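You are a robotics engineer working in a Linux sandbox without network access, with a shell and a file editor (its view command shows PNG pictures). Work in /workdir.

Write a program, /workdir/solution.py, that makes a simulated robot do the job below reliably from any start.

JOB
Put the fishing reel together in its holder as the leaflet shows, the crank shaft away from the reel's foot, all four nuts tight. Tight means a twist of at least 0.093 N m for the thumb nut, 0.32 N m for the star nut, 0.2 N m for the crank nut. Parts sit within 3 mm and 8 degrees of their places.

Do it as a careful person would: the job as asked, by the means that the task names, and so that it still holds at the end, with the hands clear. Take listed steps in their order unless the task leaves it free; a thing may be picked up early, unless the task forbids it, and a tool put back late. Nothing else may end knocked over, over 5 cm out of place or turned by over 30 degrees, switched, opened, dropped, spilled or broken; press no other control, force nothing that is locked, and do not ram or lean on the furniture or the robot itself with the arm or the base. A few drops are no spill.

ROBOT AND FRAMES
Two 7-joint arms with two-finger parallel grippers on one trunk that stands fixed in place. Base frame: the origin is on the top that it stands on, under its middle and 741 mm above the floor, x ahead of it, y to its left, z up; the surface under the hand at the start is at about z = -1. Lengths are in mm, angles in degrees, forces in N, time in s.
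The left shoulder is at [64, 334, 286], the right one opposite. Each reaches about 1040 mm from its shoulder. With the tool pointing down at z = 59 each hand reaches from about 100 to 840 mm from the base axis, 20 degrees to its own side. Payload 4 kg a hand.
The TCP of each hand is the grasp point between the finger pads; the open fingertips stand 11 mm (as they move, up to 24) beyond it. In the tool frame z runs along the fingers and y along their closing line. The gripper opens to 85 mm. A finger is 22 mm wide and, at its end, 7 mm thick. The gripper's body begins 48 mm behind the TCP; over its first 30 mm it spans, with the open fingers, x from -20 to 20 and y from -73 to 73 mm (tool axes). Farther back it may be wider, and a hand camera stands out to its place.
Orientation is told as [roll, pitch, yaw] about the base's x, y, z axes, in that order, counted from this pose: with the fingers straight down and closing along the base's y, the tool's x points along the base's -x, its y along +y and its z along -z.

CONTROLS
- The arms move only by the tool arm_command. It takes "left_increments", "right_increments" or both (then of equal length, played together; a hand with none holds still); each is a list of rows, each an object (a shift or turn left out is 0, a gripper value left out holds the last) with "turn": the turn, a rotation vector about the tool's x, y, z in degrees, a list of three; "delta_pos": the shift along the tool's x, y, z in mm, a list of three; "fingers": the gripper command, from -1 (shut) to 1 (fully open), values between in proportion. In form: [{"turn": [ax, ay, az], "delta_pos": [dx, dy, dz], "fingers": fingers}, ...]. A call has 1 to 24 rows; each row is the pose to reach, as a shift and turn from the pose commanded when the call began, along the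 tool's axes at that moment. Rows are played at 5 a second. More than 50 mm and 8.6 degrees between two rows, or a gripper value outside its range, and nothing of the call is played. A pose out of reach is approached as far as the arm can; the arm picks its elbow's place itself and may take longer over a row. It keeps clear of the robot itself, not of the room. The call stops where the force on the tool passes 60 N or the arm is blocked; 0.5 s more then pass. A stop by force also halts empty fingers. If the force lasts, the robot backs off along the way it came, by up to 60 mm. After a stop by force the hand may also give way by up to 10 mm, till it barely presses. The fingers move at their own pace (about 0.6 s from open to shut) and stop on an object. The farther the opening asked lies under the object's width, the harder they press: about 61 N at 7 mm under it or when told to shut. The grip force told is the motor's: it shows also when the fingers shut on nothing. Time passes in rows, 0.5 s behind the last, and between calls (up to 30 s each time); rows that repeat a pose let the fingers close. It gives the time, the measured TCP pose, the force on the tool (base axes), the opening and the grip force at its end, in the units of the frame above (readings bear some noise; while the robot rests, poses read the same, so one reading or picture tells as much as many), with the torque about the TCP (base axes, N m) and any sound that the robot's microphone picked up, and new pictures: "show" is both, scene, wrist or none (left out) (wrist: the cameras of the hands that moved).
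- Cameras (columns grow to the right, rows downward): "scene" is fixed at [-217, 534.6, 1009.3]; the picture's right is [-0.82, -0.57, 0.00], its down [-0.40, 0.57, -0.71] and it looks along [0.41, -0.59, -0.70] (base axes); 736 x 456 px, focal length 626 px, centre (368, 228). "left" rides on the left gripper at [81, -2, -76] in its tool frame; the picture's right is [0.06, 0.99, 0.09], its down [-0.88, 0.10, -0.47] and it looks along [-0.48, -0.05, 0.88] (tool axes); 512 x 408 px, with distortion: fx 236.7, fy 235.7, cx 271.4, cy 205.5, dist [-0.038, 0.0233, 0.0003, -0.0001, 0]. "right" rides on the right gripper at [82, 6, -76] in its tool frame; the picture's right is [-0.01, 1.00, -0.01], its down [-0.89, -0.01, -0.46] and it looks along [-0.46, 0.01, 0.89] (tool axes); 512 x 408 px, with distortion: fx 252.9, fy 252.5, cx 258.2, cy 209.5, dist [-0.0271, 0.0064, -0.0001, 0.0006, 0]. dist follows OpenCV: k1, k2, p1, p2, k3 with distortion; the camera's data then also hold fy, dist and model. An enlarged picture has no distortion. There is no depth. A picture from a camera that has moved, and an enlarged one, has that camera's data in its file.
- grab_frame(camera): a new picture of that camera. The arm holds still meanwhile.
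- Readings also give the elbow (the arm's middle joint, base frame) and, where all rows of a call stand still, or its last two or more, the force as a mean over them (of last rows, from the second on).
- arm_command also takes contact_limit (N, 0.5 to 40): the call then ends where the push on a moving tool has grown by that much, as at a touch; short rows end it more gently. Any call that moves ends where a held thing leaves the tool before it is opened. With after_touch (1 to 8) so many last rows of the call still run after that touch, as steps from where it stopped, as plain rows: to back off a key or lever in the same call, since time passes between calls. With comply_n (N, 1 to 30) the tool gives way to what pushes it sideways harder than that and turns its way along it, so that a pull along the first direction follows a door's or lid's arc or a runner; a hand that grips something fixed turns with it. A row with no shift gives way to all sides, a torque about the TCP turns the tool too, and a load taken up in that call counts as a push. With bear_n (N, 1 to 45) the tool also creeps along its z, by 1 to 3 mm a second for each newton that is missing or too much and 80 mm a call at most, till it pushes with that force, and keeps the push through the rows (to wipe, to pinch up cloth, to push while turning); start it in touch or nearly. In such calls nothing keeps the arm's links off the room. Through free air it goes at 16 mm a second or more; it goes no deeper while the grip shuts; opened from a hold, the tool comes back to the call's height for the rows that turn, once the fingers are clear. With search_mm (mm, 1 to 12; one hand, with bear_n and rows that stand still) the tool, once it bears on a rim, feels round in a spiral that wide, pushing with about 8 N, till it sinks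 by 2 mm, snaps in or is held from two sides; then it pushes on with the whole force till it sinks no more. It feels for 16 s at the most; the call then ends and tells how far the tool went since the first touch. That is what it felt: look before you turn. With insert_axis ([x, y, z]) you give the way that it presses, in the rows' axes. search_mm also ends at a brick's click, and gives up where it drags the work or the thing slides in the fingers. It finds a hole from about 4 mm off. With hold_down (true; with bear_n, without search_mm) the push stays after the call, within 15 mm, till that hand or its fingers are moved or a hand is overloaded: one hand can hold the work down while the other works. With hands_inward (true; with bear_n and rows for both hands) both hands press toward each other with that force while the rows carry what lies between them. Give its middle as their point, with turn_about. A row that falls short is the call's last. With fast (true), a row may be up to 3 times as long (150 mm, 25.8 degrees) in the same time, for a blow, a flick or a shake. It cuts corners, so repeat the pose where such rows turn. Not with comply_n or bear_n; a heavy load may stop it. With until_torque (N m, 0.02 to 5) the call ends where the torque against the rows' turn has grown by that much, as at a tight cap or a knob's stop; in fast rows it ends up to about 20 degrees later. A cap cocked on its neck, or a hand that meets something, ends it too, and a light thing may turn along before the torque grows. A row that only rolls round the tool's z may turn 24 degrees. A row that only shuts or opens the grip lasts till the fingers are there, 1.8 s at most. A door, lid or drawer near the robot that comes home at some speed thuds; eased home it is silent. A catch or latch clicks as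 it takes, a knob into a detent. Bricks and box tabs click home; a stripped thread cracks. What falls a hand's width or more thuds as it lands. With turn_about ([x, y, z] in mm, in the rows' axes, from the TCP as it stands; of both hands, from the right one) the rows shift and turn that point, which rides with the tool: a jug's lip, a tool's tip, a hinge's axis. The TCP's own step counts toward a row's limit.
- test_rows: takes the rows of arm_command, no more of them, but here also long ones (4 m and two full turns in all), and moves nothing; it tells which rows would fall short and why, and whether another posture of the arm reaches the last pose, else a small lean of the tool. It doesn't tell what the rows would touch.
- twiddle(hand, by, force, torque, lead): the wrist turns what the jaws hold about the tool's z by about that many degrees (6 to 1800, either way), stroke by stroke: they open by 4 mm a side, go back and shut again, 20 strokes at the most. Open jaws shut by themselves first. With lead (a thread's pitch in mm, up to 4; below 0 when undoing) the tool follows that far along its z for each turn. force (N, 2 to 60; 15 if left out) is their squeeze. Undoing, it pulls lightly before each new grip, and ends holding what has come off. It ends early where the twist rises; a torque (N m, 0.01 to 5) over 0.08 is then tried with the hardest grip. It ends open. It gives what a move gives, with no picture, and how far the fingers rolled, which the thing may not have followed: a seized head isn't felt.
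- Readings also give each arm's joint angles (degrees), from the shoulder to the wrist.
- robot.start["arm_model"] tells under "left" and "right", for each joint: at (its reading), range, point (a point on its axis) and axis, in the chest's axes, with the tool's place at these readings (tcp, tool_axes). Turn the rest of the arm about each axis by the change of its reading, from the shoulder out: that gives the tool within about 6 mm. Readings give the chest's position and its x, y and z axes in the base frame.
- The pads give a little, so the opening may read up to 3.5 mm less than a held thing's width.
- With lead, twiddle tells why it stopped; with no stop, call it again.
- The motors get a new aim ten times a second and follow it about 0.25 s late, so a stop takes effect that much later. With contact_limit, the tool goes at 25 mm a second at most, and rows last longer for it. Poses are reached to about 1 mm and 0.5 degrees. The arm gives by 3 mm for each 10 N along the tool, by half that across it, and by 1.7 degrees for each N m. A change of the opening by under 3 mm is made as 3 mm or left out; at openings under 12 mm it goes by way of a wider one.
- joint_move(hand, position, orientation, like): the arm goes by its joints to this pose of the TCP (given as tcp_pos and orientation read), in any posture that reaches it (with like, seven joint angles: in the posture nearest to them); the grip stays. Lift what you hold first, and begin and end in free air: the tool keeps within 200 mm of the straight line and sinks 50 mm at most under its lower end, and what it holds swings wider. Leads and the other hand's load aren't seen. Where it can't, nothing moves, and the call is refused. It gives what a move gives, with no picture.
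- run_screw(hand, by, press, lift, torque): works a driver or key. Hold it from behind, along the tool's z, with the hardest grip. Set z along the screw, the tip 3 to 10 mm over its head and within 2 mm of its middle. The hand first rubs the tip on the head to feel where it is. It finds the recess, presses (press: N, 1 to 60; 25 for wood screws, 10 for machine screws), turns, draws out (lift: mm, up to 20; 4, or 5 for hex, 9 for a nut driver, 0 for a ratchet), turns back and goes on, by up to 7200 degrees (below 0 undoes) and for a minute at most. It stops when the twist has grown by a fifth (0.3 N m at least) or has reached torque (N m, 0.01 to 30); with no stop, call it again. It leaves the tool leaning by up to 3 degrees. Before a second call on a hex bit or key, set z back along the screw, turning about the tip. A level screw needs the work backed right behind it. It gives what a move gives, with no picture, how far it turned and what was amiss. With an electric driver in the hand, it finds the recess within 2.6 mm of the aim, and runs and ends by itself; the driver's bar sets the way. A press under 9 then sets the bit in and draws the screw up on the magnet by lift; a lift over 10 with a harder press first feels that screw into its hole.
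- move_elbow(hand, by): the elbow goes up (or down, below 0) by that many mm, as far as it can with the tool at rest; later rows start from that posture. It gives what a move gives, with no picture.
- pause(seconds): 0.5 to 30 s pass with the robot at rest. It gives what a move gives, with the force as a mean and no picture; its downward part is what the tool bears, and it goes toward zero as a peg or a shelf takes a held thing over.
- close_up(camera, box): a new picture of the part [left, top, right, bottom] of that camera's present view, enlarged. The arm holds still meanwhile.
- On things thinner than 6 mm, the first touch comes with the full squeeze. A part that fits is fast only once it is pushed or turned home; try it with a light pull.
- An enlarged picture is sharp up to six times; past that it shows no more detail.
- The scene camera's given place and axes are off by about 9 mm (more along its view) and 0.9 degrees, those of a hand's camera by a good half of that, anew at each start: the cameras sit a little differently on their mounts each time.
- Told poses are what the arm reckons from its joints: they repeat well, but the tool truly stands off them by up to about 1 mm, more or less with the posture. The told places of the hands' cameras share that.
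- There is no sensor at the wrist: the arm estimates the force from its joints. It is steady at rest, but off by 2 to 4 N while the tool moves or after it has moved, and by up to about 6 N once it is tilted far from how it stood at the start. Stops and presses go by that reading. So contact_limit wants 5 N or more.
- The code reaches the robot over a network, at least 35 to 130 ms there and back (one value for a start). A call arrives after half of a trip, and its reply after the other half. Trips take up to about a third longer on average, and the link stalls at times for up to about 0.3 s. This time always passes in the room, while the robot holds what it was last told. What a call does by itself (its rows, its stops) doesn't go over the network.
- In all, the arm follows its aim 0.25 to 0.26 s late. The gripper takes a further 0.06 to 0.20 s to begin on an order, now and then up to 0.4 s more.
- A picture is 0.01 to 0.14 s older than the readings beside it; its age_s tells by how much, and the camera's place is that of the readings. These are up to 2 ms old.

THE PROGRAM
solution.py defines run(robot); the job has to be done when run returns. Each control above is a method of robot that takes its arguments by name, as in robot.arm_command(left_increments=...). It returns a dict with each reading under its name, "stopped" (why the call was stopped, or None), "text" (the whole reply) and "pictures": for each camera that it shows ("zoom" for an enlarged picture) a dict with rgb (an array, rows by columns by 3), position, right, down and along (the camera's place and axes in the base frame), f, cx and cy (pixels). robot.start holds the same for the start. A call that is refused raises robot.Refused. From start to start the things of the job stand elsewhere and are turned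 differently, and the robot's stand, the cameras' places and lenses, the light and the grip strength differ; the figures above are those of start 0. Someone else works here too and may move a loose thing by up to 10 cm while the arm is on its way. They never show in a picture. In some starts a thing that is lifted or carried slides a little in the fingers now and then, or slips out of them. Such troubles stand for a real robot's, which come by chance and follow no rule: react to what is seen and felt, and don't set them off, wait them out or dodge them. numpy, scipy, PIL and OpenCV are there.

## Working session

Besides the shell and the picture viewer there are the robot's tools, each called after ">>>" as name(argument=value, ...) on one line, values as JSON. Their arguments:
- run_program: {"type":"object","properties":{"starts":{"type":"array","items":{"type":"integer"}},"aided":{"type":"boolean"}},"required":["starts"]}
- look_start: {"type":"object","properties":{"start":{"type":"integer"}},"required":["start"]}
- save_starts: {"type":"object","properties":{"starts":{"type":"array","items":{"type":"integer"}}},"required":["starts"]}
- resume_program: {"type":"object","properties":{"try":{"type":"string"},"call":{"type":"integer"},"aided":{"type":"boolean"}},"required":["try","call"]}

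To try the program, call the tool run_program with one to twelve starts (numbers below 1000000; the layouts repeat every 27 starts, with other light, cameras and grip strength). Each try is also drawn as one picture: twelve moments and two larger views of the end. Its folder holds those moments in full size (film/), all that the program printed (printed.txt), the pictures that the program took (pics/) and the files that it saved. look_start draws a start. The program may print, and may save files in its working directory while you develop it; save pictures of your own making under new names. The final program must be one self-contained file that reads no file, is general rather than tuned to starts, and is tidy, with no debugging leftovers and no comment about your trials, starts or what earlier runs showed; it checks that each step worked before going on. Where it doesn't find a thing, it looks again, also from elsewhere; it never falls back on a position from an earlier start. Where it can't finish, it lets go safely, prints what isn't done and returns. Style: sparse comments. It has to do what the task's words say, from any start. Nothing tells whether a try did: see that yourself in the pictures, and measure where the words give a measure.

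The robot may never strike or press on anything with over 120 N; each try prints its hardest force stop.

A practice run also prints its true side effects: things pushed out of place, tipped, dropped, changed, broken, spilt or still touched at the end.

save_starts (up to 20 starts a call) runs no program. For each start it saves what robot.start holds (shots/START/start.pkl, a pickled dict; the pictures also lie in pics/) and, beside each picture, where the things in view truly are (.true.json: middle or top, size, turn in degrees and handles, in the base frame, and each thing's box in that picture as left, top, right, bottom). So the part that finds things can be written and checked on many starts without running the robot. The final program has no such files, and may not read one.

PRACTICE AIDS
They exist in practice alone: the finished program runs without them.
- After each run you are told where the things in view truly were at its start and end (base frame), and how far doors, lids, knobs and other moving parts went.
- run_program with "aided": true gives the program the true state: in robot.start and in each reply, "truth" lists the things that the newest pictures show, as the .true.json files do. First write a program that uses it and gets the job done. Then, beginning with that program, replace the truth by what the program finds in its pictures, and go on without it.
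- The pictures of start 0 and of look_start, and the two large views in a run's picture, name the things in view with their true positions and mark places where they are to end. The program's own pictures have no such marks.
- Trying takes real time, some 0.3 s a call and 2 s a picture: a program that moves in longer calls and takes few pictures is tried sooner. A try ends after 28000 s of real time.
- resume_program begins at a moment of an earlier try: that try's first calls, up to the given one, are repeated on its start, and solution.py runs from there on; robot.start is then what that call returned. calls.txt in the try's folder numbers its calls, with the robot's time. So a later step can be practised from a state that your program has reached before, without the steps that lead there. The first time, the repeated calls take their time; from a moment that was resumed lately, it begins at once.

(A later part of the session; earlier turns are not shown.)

```bash
cd /workdir && cat src/h_grasps.py src/c_parts.py
```

```text
from g_finding import *  #DEV


# ---------------------------------------------------------------- choosing a grasp

LEANS = (0, 12, -12, 22, -22, 33, -33, 45, -45, 56, -56)
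BLOCKED = 100


@lru_cache(maxsize=2048)
def pad_place(kind, hold, spin, tilt, upward, later, aside):
    """Where the fingertips' end goes, so that the pads hold as much of the part as they can (or, with aside,
    hold it near one of their edges) and stay off the bench, now and when the part is tipped by later.
    The axes are the part's, turned by spin."""
    ends = lattice(24, 0.8, b=Z) + hold.middle[2, 3] * Z
    across, sideways, along = ry(tilt)[:3, :3].T
    axis = np.linspace(hold.z0, hold.z1, 24)[:, None] * Z - ends[:, None]
    worth = np.sqrt(np.minimum(11 - abs(axis @ across), 15 - abs(axis @ along - 15)).clip(0)).sum(1)
    ends, worth = ends[worth > 6], worth[worth > 6]
    own = pose((*hold.axle, 0)) @ rz(spin)
    skin = apply(inv(own), kind.shape.skin)
    for vertical, wanted, weight in ((np.array(upward), 1.6, 1e3), (ry(later)[2, :3], 1.6, 0.17)):
        lowest = ends @ vertical - 11 * abs(across @ vertical) - (hold.width / 2 + 12) * abs(vertical[1])
        worth *= (1 - weight * ((skin @ vertical).min() + wanted - lowest).clip(0)).clip(0)
    for x, side, z in product((-11, 0, 11), (-1, 1), (0, 12)):
        rim = ends + x * across + side * (hold.width / 2 + 3) * sideways + z * along
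        worth *= kind.shape.distance(apply(own, rim)) > 1.8
    bias = np.exp(aside * ends @ np.cross(sideways, upward) / 9)
    return ends[np.argmax(worth * bias)] if worth.max() > 1 else None


class Grasp:
    """A way to hold a part: spun about its axis and tilted about the fingers' closing line. It serves
    to fit the part, turned like seat, or without a seat to put it down tipped by later; toll is the cost of that."""

    def __init__(self, arm, thing, hold, spin, toll, seat=None, tilt=0, later=0, aside=0):
        self.arm, self.thing, self.hold, self.spin, self.toll, self.seat = arm, thing, hold, spin, toll, seat
        self.tilt, self.later, self.aside = tilt, later, aside
        self.opening, self.cost = hold.width + 14, np.inf
        upward = (thing.T @ rz(spin))[2, :3]
        plain = not tilt and not aside and hold is thing.kind.holds[0] and upward[2] > 0.999
        end = hold.z0 * Z if plain else pad_place(thing.kind, hold, round(spin) % (thing.kind.period or 1), round(tilt),
                                                  tuple(upward.round(2)), round(later), round(aside, 1))
        self.possible = end is not None
        if self.possible:
            self.tool = pose((*hold.axle, 0)) @ rz(spin) @ tool(end, 0, tilt) @ up(-tip(hold.width))

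    def poses(self, T):
        """The tool at the part, just clear of it and well back from it."""
        at = T @ self.tool
        nearest = apply(inv(self.tool), self.thing.shape.skin)[:, 2].min()
        over = at @ up(max(nearest - tip(self.opening) - 7, -40))
        return [at, over, over @ up(-60)]

    def laid(self):
        """The part as it is put down, with its middle over the origin."""
        return self.thing.kind.resting(ry(self.later) @ rz(-self.spin))


class Planner(Finder):
    def __init__(self, robot, wanted):
        super().__init__(robot, wanted)
        self.failed, self.margin = [], MARGIN

    def awkwardness(self, arm, poses, width, bodies):
        """A cost for working at these poses, from the joints' ends and the nearness of other things."""
        strain = max(map(arm.strain, poses))
        if strain > 0.97:
            return np.inf
        balls = arm.balls(poses, width, margin=self.margin)
        if (balls[:, 2] - 1.2 * balls[:, 3]).min() < self.table - 1.5:
            return np.inf
        clear = gaps(balls, bodies, 30)
        repeats = sum(a is arm and norm(change(T, poses[0])) < 25 for a, T in self.failed)
        cost = 8 * np.exp(-clear[clear < 30] / 5).sum() + 2 * strain ** 4 + 4 * repeats
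        return cost + BLOCKED * (clear.min() < 0.3)

    def rate(self, grasp):
        if not grasp.possible:
            return np.inf
        arm, thing, narrow = grasp.arm, grasp.thing, grasp.hold.width + 7
        poses, bodies = grasp.poses(thing.T), self.obstacles([thing])
        cost = self.awkwardness(arm, poses, grasp.opening, bodies)
        if 2 < cost < 3 * BLOCKED:
            cost, grasp.opening = min((cost, grasp.opening), (1 + self.awkwardness(arm, poses, narrow, bodies), narrow))
        if cost > 2 * BLOCKED or gaps(arm.balls(poses[:2], narrow), [thing])[0] < 0:
            return np.inf
        hidden = not in_sight(arm.camera(poses[1])[:3, 3], thing.middle[None], bodies)[0]
        parked = arm.T[2, 3] > LOOKOUT + 20
        cost += (180 - slant(poses[0])) / 20 + abs(arm.coordinates(poses[0])[6]) / 300
        return cost + grasp.toll + 2 * abs(grasp.aside) + 2 * hidden + 0.4 * parked

    def ranked(self, grasps, limit=BLOCKED):
        for grasp in grasps:
            grasp.cost = self.rate(grasp)
        return sorted((grasp for grasp in grasps if grasp.cost < limit), key=attrgetter("cost"))

    def eased(self, g):
        """The least awkward of many slight changes to a grasp."""
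        spinning = 6 * (len(g.hold.spins) > 6)
        for spin, tilt, aside in np.random.default_rng(0).normal(size=(70, 3)) * [spinning, 3, 0.5]:
            varied = Grasp(g.arm, g.thing, g.hold, g.spin + spin, g.toll, None, g.tilt + tilt, g.later,
                           np.clip(g.aside + aside, -2.2, 2.2))
            g = (self.ranked([varied], g.cost) or [g])[0]
        return g

    def working_pose(self, step, yaw, height):
        hold = step.kind.holds[0]
        return self.frame @ tool(np.add((*step.at, height + hold.z0 + tip(hold.width)), (*hold.axle, 0)), yaw)

    def mounting_cost(self, arm, step, yaw):
        """The cost of fitting the part with the camera facing along yaw, in the frame's axes."""
        poses = [self.working_pose(step, yaw, height) for height in (step.seat, self.reel_top + 15)]
        cost = self.awkwardness(arm, poses, step.opening, self.obstacles(self.reel if step.twist else ()))
        top = apply(self.frame, [(*step.at, step.seat + step.kind.height)])
        eye = arm.camera(poses[0])[:3, 3]
        hidden = not in_sight(eye, top + 12 * unit(eye - top), self.bodies())[0]
        turn = arm.coordinates(poses[0])[6]
        return cost + 1.5 * hidden + (abs(turn - STROKE) / 30 if step.twist else abs(turn) / 300)

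    def direct(self, thing, step):
        """Grasps that also serve for fitting the part, each with the seat that suits it."""
        hold, period = thing.kind.holds[0], (not step.twist and thing.kind.period) or 15
        costs = {(arm, k): self.mounting_cost(arm, step, 15 * k) for arm in self.arms for k in range(24)}
        grasps, yaws = [], step.yaw + np.arange(0, 359, period)
        for arm, spin in product(self.arms, hold.spins):
            cost, yaw = min((costs[arm, round((yaw + spin) / 15) % 24], yaw) for yaw in yaws)
            grasps.append(Grasp(arm, thing, hold, spin, cost - min(20, *costs.values()), rz(yaw)))
        return self.ranked(grasps) if slant(thing.T) < 40 else []

    def righting(self, thing, asides=(0,)):
        """Grasps by which the part can be put down again, the cheaper the nearer to upright that leaves it."""
        kind, grasps, tipped = thing.kind, [], slant(thing.T)
        for hold in kind.holds:
            level = bearing(thing.T[2]) + np.array([0, 180])
            spins = level if 4 < tipped < 176 and len(hold.spins) > 6 else hold.spins
            for spin, lean in product(spins, LEANS):
                upward = (thing.T @ rz(spin))[2, :3]
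                now = bearing([upward[2], -upward[0]])
                stages = [(sign * angle, 4 * rank) for rank, angle in enumerate(kind.stages) for sign in {1, -1 if rank else 1}
                          if angle < tipped - 15 or not rank]
                for later, cost in stages + [(now, 12)] * int(tipped > 40):
                    tilt = wrap(lean - now)
                    if abs(upward[1]) < 0.4 and abs(wrap(later + tilt)) < 60:
                        cost += abs(wrap(later + tilt)) / 20 + 2 * (hold is not kind.holds[0])
                        grasps += [Grasp(arm, thing, hold, spin, cost, None, tilt, later, aside)
                                   for arm, aside in product(self.arms, asides)]
        return grasps

    def open_spots(self, radius, without=()):
        """Bare places on the bench near the reel, with a cost for each, the handiest first."""
        centre = self.frame[:3, 3] * FLAT + self.table * Z
        spots = centre + lattice(300, 20)
        room = np.min([body.shape.distance(body.local(spots + 8 * Z)) for body in self.obstacles(without)], axis=0) - radius
        able = [arm for arm in self.arms if arm.strain(arm.placed([*arm.coordinates(tool(centre, 0))[:2], 110, 0, 0, 0, 0])) < 0.85]
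        reach = np.min([abs(norm((spots - arm.shoulder)[:, :2], axis=1) - 460) for arm in able or self.arms], axis=0)
        cost = norm(spots - centre, axis=1) / 100 + (reach / 170) ** 4 + 6 * np.exp(-room / 25)
        patches = spots[:, None] + lattice(radius + 15, (radius + 15) / 4)
        bare = np.zeros(len(spots), bool)
        for view in self.overviews:
            uv = view.project(patches)
            bare |= (view.inside(uv) & sample(view.colours["grey"].view(np.uint8), uv)).mean(1) > 0.97
        cost += 5 * ~bare
        usable = (room > 25) & (norm(spots, axis=1) > 170) & (abs(self.leaflet.local(spots)[:, 1] + 350) < 180)
        return sorted(zip(cost[usable], spots[usable]), key=first)[:240:4]

    def resting_place(self, grasp, held, spots):
        """The cost and pose of the best place to put down a part that the hand holds like this."""
        kind, best, bodies = grasp.thing.kind, (BLOCKED, None), self.obstacles([grasp.thing])
        again = abs(grasp.later) > 80
        for (cost, spot), yaw in product(spots[::3] if again else spots, range(0, 360, 30)):
            if cost + 1 + 6 * again < best[0]:
                place = pose(spot) @ rz(yaw) @ grasp.laid()
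                poses = [up(height) @ place @ inv(held) for height in (5, 45, 100)]
                cost += self.awkwardness(grasp.arm, poses, grasp.hold.width + 20, bodies)
                if again and cost + 5 < best[0]:
                    following = self.ranked([g for g in self.righting(Thing(kind, place)) if g.toll < 12])
                    cost += following[0].cost if following else 20
                elif again:
                    continue
                best = min(best, (cost, place), key=first)
        return best

    def relay(self, thing):
        """The best grasp for moving the part to a handier place or pose."""
        kind, best, tried = thing.kind, None, set()
        ends = [thing.T] + [thing.T @ kind.reversal] * int(kind.reversible and slant(thing.T) > 60)
        spots = self.open_spots(kind.extent if slant(thing.T) > 40 else kind.radius, [thing])
        self.loose.remove(thing)
        grasps = [grasp for T in ends for grasp in self.righting(Thing(kind, T), (0, 1, -1))]
        for grasp in self.ranked(grasps, 2 * BLOCKED):
            sort = grasp.arm, grasp.hold, round(grasp.tilt / 6), round(grasp.later / 6)
            if sort not in tried and len(tried) < 12 and (not best or grasp.cost + 2 < best.cost):
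                tried.add(sort)
                grasp = self.eased(grasp) if grasp.cost > grasp.toll + 7 else grasp
                if grasp.cost < BLOCKED:
                    grasp.cost += self.resting_place(grasp, inv(grasp.tool), spots)[0]
                best = grasp if grasp.cost < (best.cost if best else BLOCKED) else best
        self.loose.append(thing)
        if best:
            thing.T, best.thing = best.thing.T, thing
        return [best] if best else []

    def clearing(self, thing):
        """A grasp for moving the neighbour that most keeps the hand from the part."""
        others = [t for t in self.loose if t is not thing and t.kind.holds]
        self.loose = [t for t in self.loose if t not in others]
        wished = self.relay(thing)
        self.loose += others
        for grasp in wished:
            clear = gaps(grasp.arm.balls(grasp.poses(thing.T), grasp.opening), others)
            for gap, other in sorted(zip(clear, others), key=first):
                grasps = self.relay(other) if gap < 3 else []
                if grasps:
                    return grasps
        return []

    def plan(self, step):
        """A grasp for fitting the part or, failing that, for first moving it or a neighbour that is in the way."""
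        def price(grasp):
            stacked = slant(grasp.thing.T) < 5 and grasp.thing.T[2, 3] > self.table + 8
            return grasp.cost - 3 * stacked + 3 * (grasp.seat is None)

        things = self.known(step.kind)
        things = [t for t in things if t.score > SURE] or things[:1]
        for self.margin in (MARGIN, MARGIN / 4):
            grasps = [grasp for thing in things for grasp in self.direct(thing, step)]
            if min(map(price, grasps), default=np.inf) > 9:
                grasps += [grasp for thing in things for grasp in self.relay(thing)]
            grasps = grasps or self.clearing(things[0])
            if grasps:
                return min(grasps, key=price)
        raise Trouble("the %s cannot be gripped where it is" % step.kind.name)
from b_shape import *  #DEV


# ---------------------------------------------------------------- the reel
# The frame's axes: x along its two rods, y toward its foot, z up from the holder's top.

ROD_A, ROD_B, PIN, SHAFT = (-39, 0), (39, 0), (0, -39), (0, -24)
BOARD = 16


def dish_shape():
    s = Shape().tube(47, 0, 20, bore=31, chamfer=1.2).ring(31, 10).solid(32, 0, 10)
    return s.tube(8, 9, 18, bore=3.2, chamfer=1, mouth=1)


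def frame_shape():
    s = dish_shape().tube(2.35, 19, 34, chamfer=0.8, at=PIN)
    for at in (ROD_A, ROD_B):
        s.wall(2.32, 20, 2.32, 82, at).wall(2.5, 83, 2.5, 95, at).ring(2.5, 95.3, at).solid(2.3, 20, 96, at)
    return s.box(-5.8, 5.8, 44, 55, 5, 46).box(-32, 32, 53.1, 57, 33, 46.3)


def spool_shape():
    s = Shape().tube(2.97, 0, 70, chamfer=1).tube(6, 50.2, 51.8).wall(25, 13, 25, 47).solid(25, 12, 48)
    return s.tube(28, 9.8, 12.4, chamfer=0.7).tube(28, 47.4, 50.1, chamfer=0.7)


def plate_shape():
    s = Shape().tube(47, 0, 5).ring(3, 5, ROD_A).ring(3, 5, ROD_B).ring(3.7, 5)
    s.ring(3.55, 5, SHAFT).wall(3.55, 5, 3.55, 29, SHAFT).wall(4, 34, 4, 62, SHAFT)
    return s.ring(4, 62.6, SHAFT).ring(3, 63.7, SHAFT).solid(3.55, 4, 63, SHAFT).solid(4, 33, 62.6, SHAFT)


def gear_shape(teeth, root, tip, flank, height, bore):
    tooth = [(root, -flank, 0), (tip, -0.52, 0), (tip, 0.52, 0), (root, flank, 0)]
    corners = np.vstack([apply(rz(360 * k / teeth), tooth) for k in range(teeth)])[:, :2]
    s = Shape().outline(corners, height).outline(corners, 0).ring(bore, height).ring(bore, 0)
    return s.wall(tip - 0.3, 0, tip - 0.3, height).solid(tip - 1.5, 0, height, bore=bore)


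def cover_shape():
    s = Shape().ring(46.8, 17.8).ring(47, 0).wall(47, 0, 47, 17).solid(46.8, 0, 17.8).tube(10, 17, 27, chamfer=1)
    return s.ring(3.1, 18, ROD_A).ring(3.1, 18, ROD_B).ring(8.3, 18, SHAFT)


def star_shape():
    s = Shape().tube(9, 0, 12, bore=4.3, chamfer=0.5, mouth=0.85)
    arm = [(7, -4.55, 0), (22, -2.9, 0), (23.7, -0.5, 0), (23.7, 0.5, 0), (22, 2.9, 0), (7, 4.55, 0)]
    face = [(7, -4, 0), (21.7, -2.3, 0), (23.1, 0, 0), (21.7, 2.3, 0), (7, 4, 0)]
    for k in range(6):
        s.prism(apply(rz(60 * k), arm)[:, :2], 3.8, 10.1).outline(apply(rz(60 * k), face)[:, :2], 10.7)
    return s


def crank_shape():
    s = Shape().tube(9, 0, 8, bore=4.3, chamfer=0.65, mouth=0.85).box(-48, 48, -6, 6, 0, 4)
    for at in ((-43, 0), (43, 0)):
        s.ring(5.9, 31, at).ring(8.4, 28.2, at).wall(8.4, 15, 8.4, 28, at).wall(5.7, 5, 8.2, 14, at)
        s.solid(8.35, 14, 28.2, at).solid(5.6, 4, 30.9, at)
    return s


def thumb_nut_shape():
    s = Shape().ring(8.56, 14).ring(3.65, 14).ring(2.75, 13.2).ring(9, 0.7).ring(3.65, 0).wall(9, 1, 9, 13)
    return s.solid(8.45, 0, 14, bore=3.6).solid(8.9, 0.8, 13.2, bore=2.75)


def cap_shape():
    return Shape().ring(9.85, 0.5).wall(9.85, 1, 9.85, 12.6).solid(9.4, 0, 12.7).dome(9.55, 12.7, 18.1)


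def holder_shape():
    s = Shape().box(-80, 80, -80, 80, -BOARD, 0)
    for at in (*product((-37.5, 37.5), repeat=2), (-11.5, 55), (11.5, 55)):
        s.solid(4.8, 0, 12, at)
    return s


def block_shape():
    s = Shape().box(-74.5, 74.5, -34.5, 34.5, 0, 14).ring(3.6, 14, (-35, 0))
    for at in ((28, -21.5), (28, 21.5), (65, 0)):
        s.tube(2.3, 14, 26, at=at)
    return s


def leaflet_shape():
    sheet = pose((0, -96, 2)) @ rx(61)
    s = Shape().convex([(x, *p) for x in (-210, 210) for p in ((-96, 0), (-96, 2), (49.4, 264.3), (97, 0))])
    s.lines += [apply(sheet, [(x, 0, 0.1), (x, 300, 0.1)]) for x in (-210, 210)]
    s.lines += [apply(sheet, [(x, 95, 0.1), (x, 271, 0.1)]) for x in (-122, -41, 41, 122)]
    s.lines += [apply(sheet, [(-210, y, 0.1), (210, y, 0.1)]) for y in (0, 95, 183, 271, 300)]
    return s


class Hold:
    """A stretch of a part, from z0 to z1 along the upright line through axle, that the pads can pinch."""

    def __init__(self, width, z0, z1, axle=(0, 0), spin_step=15):
        self.width, self.z0, self.z1, self.axle = width, z0, z1, axle
        self.middle, self.spins = pose((*axle, (z0 + z1) / 2)), range(0, 360, spin_step)


class Kind:
    """A sort of part, fitted by the first of its holds. It looks the same after a turn by period (0: after
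    any turn), and like sketch from afar. It can come to lie tipped about its x axis by any of the angles
    in rests, and is righted by putting it down at ever smaller angles out of stages."""

    def __init__(self, name, shape, colour=None, holds=(), period=0, rests=(), stages=(), reversible=False, sketch=None):
        self.name, self.shape, self.colour, self.holds = name, shape, colour, holds
        self.period, self.rests, self.stages, self.reversible = period, rests, (0, *stages), reversible
        self.sketch, self.sketch_period = sketch or (shape, period)
        self.radius, self.height = norm(shape.skin[:, :2], axis=1).max(), shape.skin[:, 2].max()
        self.middle, self.reversal = np.array([0, 0, self.height / 2]), up(self.height) @ rx(180)
        self.extent = np.hypot(self.radius, self.height / 2)
        self.step = np.clip(self.radius / 9, 2.6 if sketch else 1.4, 3.5)
        self.spots = min(0.55 * self.radius, 28) * heading(np.arange(0, 360, 60)) + Z * min(self.height / 2, 20)

    def resting(self, turn):
        """The part turned like this and standing on the origin."""
        T = turn @ pose(-self.middle)
        return up(-apply(T, self.shape.skin)[:, 2].min()) @ T

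    def stays(self, tipped):
        """Whether the part stays as it is when it is let go on the bench, tipped like this."""
        return abs(tipped) < 5 and self is not SPOOL or any(abs(abs(tipped) - abs(rest)) < 5 for rest in self.rests)

    def aligned(self, T, like):
        """The pose nearest to like in which the part looks as it does at T."""
        if self.reversible and T[:3, 2] @ like[:3, 2] < 0:
            T = T @ self.reversal
        turn = bearing((inv(T) @ like)[:, 0])
        return T @ rz(turn - wrap(turn, self.period) if self.period else turn)


FRAME = Kind("reel frame", frame_shape(), period=360)
HOLDER = Kind("holder", holder_shape())
LEAFLET = Kind("leaflet", leaflet_shape())
BLOCK = Kind("block", block_shape(), "brown", period=360, sketch=(Shape().box(-74.5, 74.5, -34.5, 34.5, 0, 14), 180))
PILLAR = Kind("pillar", Shape().tube(6, 0, 40, bore=2.95, chamfer=0.52, mouth=0.82), "grey", [Hold(12, 20, 40)],
              rests=[90], reversible=True)
SPOOL = Kind("spool", spool_shape(), "grey", [Hold(6, 54, 70), Hold(56, 9, 30)], rests=[22, 90, 141], stages=[22, 90])
PLATE = Kind("bridge plate", plate_shape(), "grey", [Hold(8, 36, 63, SHAFT), Hold(8, 20, 40, SHAFT)], 360,
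             rests=[-139], stages=[42], sketch=(Shape().tube(47, 0, 5, bore=3.7), 0))
SMALL_GEAR = Kind("small gear", gear_shape(12, 5.85, 8.05, 1.08, 12, 3.32), "brown", [Hold(13, 2.5, 12)], 30,
                  rests=[90], reversible=True, sketch=(Shape().tube(7.4, 0, 12, bore=3.3), 0))
LARGE_GEAR = Kind("large gear", gear_shape(29, 16, 18.02, 1.2, 9, 4.27), "brown", [Hold(33, 2, 9)], 360 / 29,
                  stages=[45], reversible=True, sketch=(Shape().tube(17.2, 0, 9, bore=4.3), 0))
COLLAR = Kind("drag collar", Shape().tube(13, 0, 3, chamfer=0.55).tube(7.5, 2, 19, bore=4.5, chamfer=1), "black",
              [Hold(15, 6, 19), Hold(26, 0, 3)], rests=[109, 180], stages=[30, 109])
COVER = Kind("gear cover", cover_shape(), "blue", [Hold(20, 19.5, 27)], 360,
             rests=[166, 180], sketch=(Shape().tube(47, 0, 18).tube(10, 17, 27), 0))
THUMB_NUT = Kind("thumb nut", thumb_nut_shape(), "grey", [Hold(18, 4.5, 14)], rests=[90], reversible=True)
STAR_NUT = Kind("star nut", star_shape(), "brown", [Hold(42, 4, 10.5, spin_step=60)], 60, rests=[180], stages=[70])
CRANK = Kind("crank", crank_shape(), "black", [Hold(18, 1.8, 8, spin_step=180), Hold(17, 15, 28, (43, 0)),
                                               Hold(17, 15, 28, (-43, 0))], 180, rests=[100])
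CRANK_NUT = Kind("crank nut", cap_shape(), "black", [Hold(20, 3, 13)], rests=[90, 180], stages=[90])
CRANK.spots = np.array([(-43., 0, 24), (43, 0, 24)])
PLATE.spots[:, 2], SPOOL.spots[:, 2], PILLAR.spots[::2, 2] = 5, 50, 37


class Thing(Body):
    def __init__(self, kind, T, score=1):
        super().__init__(kind.shape, T)
        self.kind, self.score = kind, score

    @property
    def middle(self):
        return apply(self.T, self.kind.middle)
```

```bash
cd /workdir && cat src/a_geometry.py src/d_vision.py; cat tmp/tw.py; cat dev/devlog.py dev/resume.py; cat tmp/ev.py
```

```text
"""Puts the fishing reel together in its holder, in the order of the leaflet.

Parts are found and measured by fitting their edges to the hand cameras' pictures.
Lengths are in mm, angles in degrees; poses are 4 x 4 matrices in the base frame.
"""
from copy import copy
from functools import cached_property, lru_cache
from itertools import islice, product
from operator import attrgetter, itemgetter

import cv2
import numpy as np
from numpy.linalg import inv, norm
from scipy import ndimage
from scipy.spatial import ConvexHull
from scipy.spatial.transform import Rotation


# ---------------------------------------------------------------- geometry

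def pose(shift=(0, 0, 0), turn=(0, 0, 0)):
    T = np.eye(4)
    T[:3, :3] = cv2.Rodrigues(np.radians(np.array(turn, float)))[0]
    T[:3, 3] = shift
    return T


def rz(angle):
    return pose(turn=(0, 0, angle))


def ry(angle):
    return pose(turn=(0, angle, 0))


def rx(angle):
    return pose(turn=(angle, 0, 0))


def up(height):
    return pose((0, 0, height))


def apply(T, points):
    return np.asarray(points) @ T[:3, :3].T + T[:3, 3]


def turn_of(T):
    return Rotation.from_matrix(T[:3, :3]).as_rotvec(degrees=True)


def wrap(angle, period=360):
    return (angle + period / 2) % period - period / 2


def bearing(v):
    return np.degrees(np.arctan2(v[1], v[0]))


def heading(angle):
    return np.array([np.cos(np.radians(angle)), np.sin(np.radians(angle)), 0 * angle]).T


def unit(v):
    return v / np.maximum(norm(v, axis=-1, keepdims=True), 1e-9)


def swing(a, b):
    """The shortest turn that takes direction a to direction b."""
    axis = np.cross(a, b)
    return unit(axis) * np.degrees(np.arctan2(norm(axis), np.dot(a, b)))


def nudge(T, x):
    """T shifted and turned about its origin, along the base's axes."""
    return pose(T[:3, 3] + x[:3], x[3:6]) @ pose(-T[:3, 3]) @ T


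def change(A, B):
    """The nudge that takes A to B."""
    return np.r_[B[:3, 3] - A[:3, 3], turn_of(B @ inv(A))]


def slant(T):
    return np.degrees(np.arccos(np.clip(T[2, 2], -1, 1)))


def lattice(reach, step, a=(1, 0, 0), b=(0, 1, 0)):
    ticks = step * np.arange(-round(reach / step), round(reach / step) + 1.)
    return (ticks[:, None, None] * np.array(a) + ticks[:, None] * np.array(b)).reshape(-1, 3)


Z = np.array([0., 0., 1.])
FLAT = np.array([1., 1., 0.])
DOWN = ry(180)
first, scoring = itemgetter(0), attrgetter("score")


def tool(place, yaw, tilt=0):
    """A tool pose whose camera faces along yaw; a positive tilt raises the camera."""
    return pose(place) @ rz(yaw) @ ry(tilt) @ DOWN
from c_parts import *  #DEV


# ---------------------------------------------------------------- pictures

def camera_pose(picture):
    T = np.eye(4)
    T[:3] = np.c_[picture["right"], picture["down"], picture["along"], picture["position"]]
    T[:3, :3] = Rotation.from_matrix(T[:3, :3]).as_matrix()
    return T


def sample(image, uv):
    uv = np.asarray(uv, np.float32)
    flat = uv.reshape(len(uv), -1, 2)
    out = [cv2.remap(image, flat[i:i + 30000], None, cv2.INTER_LINEAR, borderMode=cv2.BORDER_REPLICATE)
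           for i in range(0, len(flat), 30000)]
    return np.concatenate(out).reshape(uv.shape[:-1] + image.shape[2:])


class View:
    """An enlarged picture; screens are the bodies known to stand in it."""

    def __init__(self, picture, correction=np.eye(4), grey=140):
        self.rgb, self.f = picture["rgb"], picture["f"]
        self.centre = np.array([picture["cx"], picture["cy"]])
        self.told = camera_pose(picture)
        self.T = self.told @ correction
        self.grey, self.screens, self.fields = grey, [], {}

    @property
    def eye(self):
        return self.T[:3, 3]

    def pixels(self, local):
        return self.centre + self.f * local[..., :2] / np.maximum(local[..., 2:], 1)

    def project(self, points):
        return self.pixels(apply(inv(self.T), points))

    def on_level(self, uv, z):
        ray = self.T[:3, :3] @ np.r_[(uv - self.centre) / self.f, 1]
        return self.eye + ray * (z - self.eye[2]) / min(ray[2], -0.01)

    def inside(self, uv, border=3):
        return ((uv > border) & (uv < np.array(self.rgb.shape[1::-1]) - 1 - border)).all(-1)

    def shows(self, points):
        return self.inside(self.project(points)) & in_sight(self.eye, points, self.screens)

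    def behind(self, bodies):
        twin = copy(self)
        twin.screens = self.screens + bodies
        return twin

    def scale(self, point):
        """Millimetres to the pixel at that point."""
        return max(apply(inv(self.T), point)[2], 30) / self.f

    @cached_property
    def smooth(self):
        return cv2.GaussianBlur(self.rgb.astype(np.float32), (0, 0), 0.7)

    @cached_property
    def grain(self):
        steps = norm(self.smooth[::3, 2::3] - self.smooth[::3, :-2:3], axis=2) / 2
        return max(float(np.percentile(steps, 40)), 0.5)

    @cached_property
    def colours(self):
        """Masks of the colours, judged against the bench's grey."""
        r, g, b = ((cv2.blur(self.rgb, (3, 3)) + np.float32(5)) / np.float32(self.grey)).transpose(2, 0, 1)
        blue, brown = (b > 1.35 * r) & (b > 1.15 * g), (r > 1.25 * b) & (r > 1.02 * g)
        return {"blue": blue, "brown": brown, "black": (g < 0.48) & ~blue & ~brown, "grey": (g > 0.44) & ~blue & ~brown}

    def directions(self, shrink):
        """The edges' directions as doubled angles, in the picture made smaller by that factor."""
        if shrink not in self.fields:
            small = cv2.resize(self.rgb.astype(np.float32), None, fx=1 / shrink, fy=1 / shrink,
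                               interpolation=cv2.INTER_AREA)
            gx, gy = cv2.Sobel(small, -1, 1, 0) / 8, cv2.Sobel(small, -1, 0, 1) / 8
            xx, yy, xy = (gx * gx).sum(2), (gy * gy).sum(2), (gx * gy).sum(2)
            level = xx + yy + 0.3 * cv2.GaussianBlur(xx + yy, (0, 0), 1.5)
            level += max(8 * float(np.percentile(level, 30)), 12)
            field = np.dstack([(xx - yy) / level, 2 * xy / level])
            field[[0, -1]] = field[:, [0, -1]] = 0
            self.fields[shrink] = field
        return self.fields[shrink]

    def crossings(self, uv, normal, reach):
        """Offsets and strengths of the picture's edges along each normal."""
        t = np.arange(-reach - 2, reach + 3)
        across = normal[:, ::-1] * [1, -1]
        line = uv[:, None] + t[:, None] * normal[:, None]
        a, b, c = (sample(self.smooth, line + k * across[:, None]) for k in (-1.3, 0, 1.3))
        profile = (a + b + c) / 3
        slope = norm(profile[:, 2:] - profile[:, :-2], axis=2) / 2
        skew = norm(c - a, axis=2)[:, 2:-2] / 2.6
        left, mid, right = slope[:, :-2], slope[:, 1:-1], slope[:, 2:]
        peak = (mid > left) & (mid >= right)
        strength = peak * mid ** 2 / (mid ** 2 + 6 * skew ** 2 + (3 * self.grain) ** 2)
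        strength = np.maximum(strength - 0.15, 0) / 0.85
        offset = t[2:-2] + peak * 0.5 * (right - left) / np.maximum(2 * mid - left - right, 1e-6)
        best = np.argsort(-strength, axis=1)[:, :6]
        return np.take_along_axis(offset, best, 1), np.take_along_axis(strength, best, 1)


def visible_edges(view, shape, T, spacing=5):
    """Edge points in the shape's frame, with their pixels and their normals in the picture."""
    points, tangents = shape.edges(apply(inv(T), view.eye), spacing * view.scale(T[:3, 3]))
    seen = view.shows(apply(T, points))
    points, tangents = points[seen], tangents[seen]
    uv = view.project(apply(T, points))
    along = unit(view.project(apply(T, points + 0.1 * tangents)) - uv)
    return points, uv, along[:, ::-1] * [1, -1]


def shrinking(view, T, step):
    return 2 ** (max(0, round(2 * np.log2(step / 1.6 / view.scale(T[:3, 3])))) / 2)


def agreement(view, shape, T, shifts, step, most=150, screened=True):
    """How well the picture's edges run like the shape's, for T moved by each of shifts (step apart)."""
    shrink = shrinking(view, T, step)
    points, tangents = shape.edges(apply(inv(T), view.eye), 1.5 * step)
    seen = in_sight(view.eye, apply(T, points), view.screens if screened else [])
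    if seen.sum() < max(8, 0.2 * len(seen)):
        return np.zeros(len(shifts))
    chosen = np.nonzero(seen)[0][np.unique(np.linspace(0, seen.sum() - 1, most).astype(int))]
    local = inv(view.T) @ T
    points, tangents = apply(local, points[chosen]), tangents[chosen] @ local[:3, :3].T
    a, b = unit(view.pixels(points + 0.1 * tangents) - view.pixels(points)).T
    wanted = np.c_[b * b - a * a, -2 * a * b].astype(np.float32).ravel() / len(a) * min(1, 0.4 + float(seen.mean()))
    lens = np.array([[view.f, 0, view.centre[0] + 0.5 - shrink / 2],
                     [0, view.f, view.centre[1] + 0.5 - shrink / 2], [0, 0, shrink]])
    own = (lens @ points.T).astype(np.float32)
    moved = (lens @ (shifts @ view.T[:3, :3]).T).astype(np.float32)
    out = []
    for i in range(0, len(shifts), 2000):
        u, v, w = moved[:, i:i + 2000, None] + own[:, None]
        w = np.maximum(w, 1)
        found = cv2.remap(view.directions(shrink), u / w, v / w, cv2.INTER_LINEAR)
        out.append(found.reshape(len(w), -1) @ wanted)
    return np.concatenate(out)


def likeness(view, shape, T):
    """How well the shape's edges show in the picture, from 0 to about 0.7; they must do so in all directions."""
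    shrink = shrinking(view, T, 0.55)
    points, uv, normal = visible_edges(view, shape, T, 3 * shrink)
    share = len(points) / max(len(shape.edges(apply(inv(T), view.eye), 3 * shrink * view.scale(T[:3, 3]))[0]), 1)
    if len(points) < 12:
        return 0.
    a, b = normal.T
    met = (sample(view.directions(shrink), (uv + 0.5) / shrink - 0.5) * np.c_[a * a - b * b, 2 * a * b]).sum(1)
    rates = np.linalg.eigvals(np.linalg.solve(normal.T @ normal + np.eye(2), normal.T @ (normal * met[:, None]))).real
    return float(np.sqrt(rates.clip(0).prod())) * min(1, 0.5 + share)


def fit(pairs, placing, spread, reaches=(1.5, 0.6), start=None):
    """Finds the numbers x for which placing(x), a pose for each (view, shape) pair, best lays the
    shapes on the pictures' edges. Gives x and the share of edges that are met."""
    spread = np.array(spread, float)
    x = np.zeros(len(spread)) if start is None else np.array(start, float)
    prior = np.diag(spread ** -2.)
    for reach in reaches:
        poses = placing(x)
        nudged = [placing(x + 0.01 * e) for e in np.eye(len(x))]
        rows = []
        for i, (view, shape) in enumerate(pairs):
            points, uv, normal = visible_edges(view, shape, poses[i])
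            if len(points):
                pixels = int(np.clip(reach / view.scale(poses[i][:3, 3]), 4, 60))
                rates = [((view.project(apply(T[i], points)) - uv) * normal).sum(1) / 0.01 for T in nudged]
                rows.append((np.array(rates).T, *view.crossings(uv, normal, pixels), np.full(len(uv), pixels)))
        if sum(len(r[0]) for r in rows) < 12:
            return x, 0.
        J, offset, strength, pixels = (np.concatenate(c) for c in zip(*rows))
        step = np.zeros(len(x))
        for k in np.linspace(0, 1.2, 16).clip(0, 1):
            sigma = (pixels / 2.5) ** (1 - k)
            miss = offset - (J @ step)[:, None]
            pull = strength * np.exp(-0.5 * (miss / sigma[:, None]) ** 2)
            total = pull.sum(1)
            weight = 0.3 * total / (total + 0.2) / sigma ** 2
            H = J.T @ (J * weight[:, None]) + prior
            error = (pull * miss).sum(1) / (total + 1e-9)
            step += 1.3 * np.linalg.solve(H, J.T @ (weight * error) - prior @ (x + step))
        x = x + step
    met = (strength * np.exp(-0.5 * (miss / 1.3) ** 2)).max(1)
    return x, float(met.mean())
"""kinematic mock of whole runs from the truth files"""
from off import *
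import json,glob,re
import i_handling,j_assembly,e_arm
np.set_printoptions(precision=1,suppress=True,linewidth=200)
EV=[]
builtins.log=lambda *a: EV.append(' '.join(str(round(float(v),1) if isinstance(v,float) else v) for v in a))
builtins.truly=lambda *a:''; builtins.checkpoint=lambda *a:None
i_handling.likeness=lambda *a:.6
i_handling.print=j_assembly.print=lambda *a:None
def truth(n):
    out=[]
    for f in sorted(glob.glob('/workdir/shots/%d/pics/*.true.json'%n)):
        t=json.load(open(f)); t=t['things'] if isinstance(t,dict) else t
        for x in t:
            if 'centre' in x and not any(x['name']==y['name'] and x['centre']==y['centre'] for y in out): out.append(x)
    return out
def put(a,T):
    a.T=a.aim=T; a.joints=a.posture(T); w=a.wrist(T); l=np.radians(a.joints[1]); a.elbow=a.shoulder+UPPER_ARM*(np.sin(l)*unit(w*FLAT)+np.cos(l)*Z); a.stopped=None; a.force=0*Z
def play(a,poses,width=None,step=48,**o):
    if width is not None: a.width=width or a.bench.current.hold.width
    if poses: put(a,poses[-1])
    return True
Arm.play=play; Arm.reach=lambda a,T,j: put(a,T) or True
class Mock(Fitter):
    def look(s,*a): return 1
    def examine(s,arm,kind,T,*a): return Thing(kind,T,.6),1
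    def pinpoint(s,t,v): return t.T
    def measure_load(s,a): pass
    def measure_reel(s,a): pass
    def recheck(s,*a): return True
    def pick(s,g,v): s.current=g; Fitter.pick(s,g,v)
    def find(s,kind,near=None):
        if near is not None and len(s.known(kind))<s.wanted.count(kind): s.loose.append(Thing(kind,pose((*near[:2],s.table))@kind.resting(rx(22*(kind is SPOOL))),.6))
        return s.known(kind)
    def insert(s,arm,step,seat):
        s.send(arm,s.frame@up(s.reel_top+14)@seat@inv(arm.load.T)); put(arm,s.frame@up(step.seat)@seat@inv(arm.load.T))
        if step.twist:
            c=arm.coordinates(arm.aim); P=[arm.placed([*c[:6],y]) for y in range(-STROKE,STROKE+11,10)]
            g=gaps(arm.balls(P,step.opening),s.obstacles(s.reel)+s.other(arm).links()).min()
            if g<10 or arm.strain(P[12])>.9: log('SCREW gap',g,arm.strain(P[12]),c[6])
    def secure(s,arm,step,seat):
        s.release(arm,step.opening); arm.rise(max(s.reel_top,step.seat+step.kind.height)+16+tip(arm.width)-(inv(s.frame)@arm.aim)[2,3]); arm.grip(60)
        return Thing(step.kind,up(step.home)@seat),True
def world(n):
    fs=[f for f in glob.glob('/workdir/runs/0[2-9]*_start*/') if int(f.split('start')[1][:-1])%27==n and glob.glob(f+'state_*')]
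    if fs:
        b=offline(min(glob.glob(sorted(fs)[-1]+'state_*'),key=lambda f:int(f.split('_')[-1][:-4]))); b.__class__=Mock
        for a in b.arms: a.bench=b; put(a,a.T)
        if len(b.todo)==14: return b
    if not any(t['name']=='reel frame' for t in truth(n)): return None
    b=offline('/workdir/runs/022_start7/state_257.pkl'); b.__class__=Mock; b.loose=[]; b.cartons=[]; b.holder=b.leaflet=None; tr=truth(n)
    for t in tr:
        k=kind_of(t); T=true_pose(t)
        if t['name']=='reel frame': b.frame=T; b.table=T[2,3]-16
    for t in tr:
        k=kind_of(t); T=true_pose(t)
        if 'holder' in t['name']: b.holder=Thing(HOLDER,pose((*t['centre'][:2],b.table+16))@rz(t['yaw']))
        elif k is LEAFLET: b.leaflet=Thing(k,T)
        elif 'carton' in t['name']: x,y,_=np.array(t['size'])/2; b.cartons.append(Body(Shape().box(-x,x,-y,y,0,305),pose((*t['centre'][:2],b.table))@rz(t['yaw']))) if not t['tilt'] else 0
        elif k and k is not FRAME:
            if t['tilt']>15: T=pose((*t['centre'][:2],b.table))@rz(t['yaw'])@k.resting(rx(t['tilt']))
            elif abs(T[2,3]-b.table)<2: T[2,3]=b.table
            b.loose.append(Thing(k,T,.6))
    b.holder=b.holder or Thing(HOLDER,b.frame)
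    b.leaflet=b.leaflet or Thing(LEAFLET,b.frame@pose((0,330,-16)))
    if b.leaflet.local(b.frame[:3,3])[1]>0: b.leaflet.T=b.leaflet.T@rz(180)
    for a in b.arms: a.bench=b; put(a,a.placed([a.side*40,300,370,0,0,0,0]))
    b.todo=list(STEPS); b.wanted=[BLOCK]+[t.kind for t in STEPS]
    return b
def free_place(b,kind,rng,near,rest=0,without=()):
    for _ in range(300):
        p=near*FLAT+rng.uniform(0,1)**.5*100*heading(rng.uniform(0,360)); p[2]=b.ground(p[None],without)[0]
        t=Thing(kind,pose(p)@rz(rng.uniform(0,360))@kind.resting(rx(rest)),.6)
        pts=np.vstack([apply(t.T,t.shape.skin),t.middle])+.3*Z
        if gaps(np.c_[pts,np.zeros(len(pts))],b.obstacles(without)).min()>0 and not any(overlap(t,o) for o in b.loose if o not in without): return t
if __name__=='__main__':
    for n in map(int,sys.argv[1:]):
        rng=np.random.default_rng(n); t0=time.time(); EV.clear()
        b=world(n); lack=[]
        if not b: continue
        for k in set(b.wanted):
            while k is not BLOCK and len(b.known(k))<b.wanted.count(k):
                t=free_place(b,k,rng,b.frame[:3,3]+200*heading(rng.uniform(0,360)))
                if t: b.loose.append(t); lack.append(k.name)
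        try: b.assemble(b.todo); b.stand_back(); res='ok'
        except Trouble as e: res='FAIL '+str(e)
        print(n,res,round(time.time()-t0),'s; made up',lack,'relays',[re.sub(r' *plan (.)\w+ ([a-z ]+) \[.*tilt (\S+) later (\S+).*cost (\S+) relay',r'\1 \2 t\3 l\4 c\5',e) for e in EV if 'relay' in e],[e.strip()[:40] for e in EV if re.search('TROUBLE|SCREW|tight',e)][:4],flush=True)
import pickle, time, os
np.set_printoptions(precision=2, suppress=True, linewidth=200)
_LOG = open('log.txt', 'w'); _STATE = {'t': 0, 'n': 0}
def log(*a): print('[%d %.0f]' % (_STATE['n'], _STATE['t']), *[round(float(v), 2) if isinstance(v, float) else v for v in a], file=_LOG, flush=True)
def six(T): return np.r_[T[:3, 3], turn_of(T)]
def note_reply(arm, reply):
    _STATE['t'] = reply['t']
    extra = [l for l in reply['text'].split('\n') if not l.startswith(('t:', 'left_', 'right_', 'chest', 'left joints', 'right joints'))]
    _STATE[arm.name] = arm
    if extra or reply['stopped']: log('    >', ' | '.join(extra).replace('the force on the tool changed by as much as was asked; the commanded pose now lies on the row\'s line, as far along as the tool got', 'TOUCH')[:300])
class Counted:
    def __init__(s, r): s.r = r; s.start = r.start; s.Refused = r.Refused; watch(r.start, True)
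    def __getattr__(s, k):
        def f(**a):
            r = getattr(s.r, k)(**a); _STATE['n'] += 1
            if r.get('truth'): watch(r)
            return r
        return f
def snap(tag, view, items):
    k = 1.5
    im = cv2.resize((255 * (view.rgb / 255.) ** .8).astype('u1'), None, fx=k, fy=k, interpolation=cv2.INTER_CUBIC)
    for (shape, T), col in zip(items, [(255, 0, 0), (0, 255, 0), (255, 0, 255), (0, 255, 255)] * 9):
        for u, v in visible_edges(view, shape, T, 7)[1]:
            cv2.circle(im, (int(((u + .5) * k - .5) * 16), int(((v + .5) * k - .5) * 16)), 16, col, -1, cv2.LINE_AA, 4)
    os.makedirs('snaps', exist_ok=True)
    cv2.imwrite('snaps/%04d_%s.jpg' % (_STATE['n'], tag.replace(' ', '_')), im[::-1, ::-1, ::-1])

def plain(o):
    if isinstance(o, View): return dict(_='view', rgb=o.rgb, f=o.f, centre=o.centre, told=o.told, T=o.T, cast=o.grey, tool=getattr(o, 'tool', None), screens=plain(o.screens))
    if isinstance(o, Thing): return dict(_='thing', name=o.kind.name, T=o.T)
    if isinstance(o, Body): return dict(_='body', T=o.T, shape={k: v for k, v in vars(o.shape).items() if k in ('tubes', 'blocks', 'corners')})
    if isinstance(o, dict): return {k: plain(v) for k, v in o.items()}
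    if isinstance(o, (list, tuple)): return [plain(v) for v in o]
    return o
KEEP = False
def keep(tag, o):
    if KEEP: pickle.dump((tag, plain(o)), open('kept.pkl', 'ab'))

def checkpoint(b, todo):
    pickle.dump(plain(dict(frame=b.frame, table=b.table, holder=b.holder, leaflet=b.leaflet, reel=b.reel, loose=b.loose, scores=[t.score for t in b.loose], cartons=b.cartons, left=len(todo),
        arms=[dict(correction=a.correction, grey=a.grey, mount=a.mount, shoulder=a.shoulder, T=a.T, lens={k: a.lens[k] for k in ('f', 'cx', 'cy')}) for a in b.arms])), open('state_%d.pkl' % _STATE['n'], 'wb'))

_SEEN = []
_NAMES = {'pillar': 'spacer pillar', 'spool': 'line spool', 'crank': 'double crank', 'block': 'spool block'}
def watch(r, quiet=False):
    truth = r.get('truth') or []
    _STATE['truth'] = truth = truth['things'] if isinstance(truth, dict) else truth
    hands = [a.T[:3, 3] for a in (_STATE.get('left'), _STATE.get('right')) if a is not None and getattr(a, 'load', None)]
    for t in truth:
        if 'centre' not in t: continue
        c = np.array(t['centre'])
        if not any(n == t['name'] and norm(c - p) < 4 for n, p in _SEEN) and not any(norm(c - h) < 45 for h in hands):
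            if not quiet: log('      TRUE', t['name'], c, 'yaw', t.get('yaw'), 'tilt', t.get('tilt'), 'was', [p.tolist() for n, p in _SEEN if n == t['name'] and norm(c - p) < 110][-2:])
            _SEEN.append((t['name'], c))
def truly(kind, T):
    m = apply(T, kind.middle + (np.array([0, 5, 0]) if kind is FRAME else 0))
    c = [t for t in _STATE.get('truth', []) if t['name'] == _NAMES.get(kind.name, kind.name)]
    if not c: return ''
    t = min(c, key=lambda t: norm(t['centre'] - m))
    return '| true %s yaw %.0f tilt %s' % ((t['centre'] - m).round(1), wrap(t['yaw'] - bearing(T[:, 0]), kind.period or 1e-3), t['tilt'])

def finish():
    import resource
    log('END', time.process_time(), 'rss', resource.getrusage(resource.RUSAGE_SELF).ru_maxrss // 1024)

def revive(robot, fn):
    s = pickle.load(open(fn, 'rb'))
    kinds = {k.name: k for k in globals().values() if isinstance(k, Kind)}
    def rich(o):
        if isinstance(o, list): return [rich(v) for v in o]
        if isinstance(o, dict) and o.get('_') == 'thing': return Thing(kinds[o['name']], o['T'])
        if isinstance(o, dict) and o.get('_') == 'body':
            sh = Shape(); vars(sh).update(o['shape']); return Body(sh, o['T'])
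        return o
    todo = STEPS[len(STEPS) - s['left']:]
    robot.start.setdefault('chest position', np.array([0, 0, s['arms'][0]['shoulder'][2]]))
    robot.start['arm_model'] = {n: {'point': [d['shoulder'] - robot.start['chest position']]} for n, d in zip(('left', 'right'), s['arms'])}
    b = Fitter(robot, [BLOCK] + [t.kind for t in todo])
    for a, d in zip(b.arms, s['arms']): a.correction, a.grey, a.mount = d['correction'], d['grey'], d['mount']
    for k in 'frame table holder leaflet reel loose cartons'.split(): setattr(b, k, rich(s[k]))
    for t, q in zip(b.loose, s['scores']): t.score = q
    b.cruise = 80
    return b, todo
"""ev.py run... : notable events, short"""
import sys,re,os
import numpy as np
W=int(os.environ.get('W',150)); N=int(os.environ.get('N',25))
def short(l):
    l=re.sub(r'(-?\d+\.\d)\d+',r'\1',l); l=re.sub(r'\.0?(?=[ \],])','',l); l=re.sub(r'\s+',' ',l).replace('[ ','[').replace(' ]',']')
    return l.replace('; the commanded pose is now the measured one','').replace('out of reach, approached as far as the arm can','SHORT').replace(' (1 is at the shoulder)','')[:W]
for d in sys.argv[1:]:
    print('==',d); out=[]; held=None; frame=None; last={}
    for l in open(d+'/log.txt'):
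        if 'surveyed' in l: frame=np.array(re.search(r'surveyed \[([^\]]*)\]',l)[1].split(),float)
        if ' TRUE ' in l:
            if 'was []' in l or frame is None: continue
            m=re.search(r'TRUE ([a-z ]+) \[([^\]]*)\]',l); c=np.array(m[2].split(),float)
            if np.linalg.norm(c[:2]-frame[:2])<45 or c[2]>frame[2]+22 and 'carton' not in l: continue
            if m[1] in last and np.linalg.norm(c-last[m[1]])<25: continue
            last[m[1]]=c
            if 'down' in last and np.linalg.norm((c-last['down'])[:2])<25: continue
            out.append(short(l))
        elif 'set down' in l: last['down']=np.array(re.findall(r'\[([^\]]*)\]',l)[2].split(),float)
        elif 'SLID' in l:
            x=np.array(re.findall(r'\[([^\]]*)\]',l)[1].split(),float)
            if np.linalg.norm(x)>2: out.append(short(l))
        elif re.search('TROUBLE|RETRY|UNSEEN|tight route|relay|  > |END|REFUSED|GONE',l) and 'TOUCH' not in l: out.append(short(l))
    print('\n'.join(out[:N])+('\n... %d more'%(len(out)-N) if len(out)>N else ''))
```

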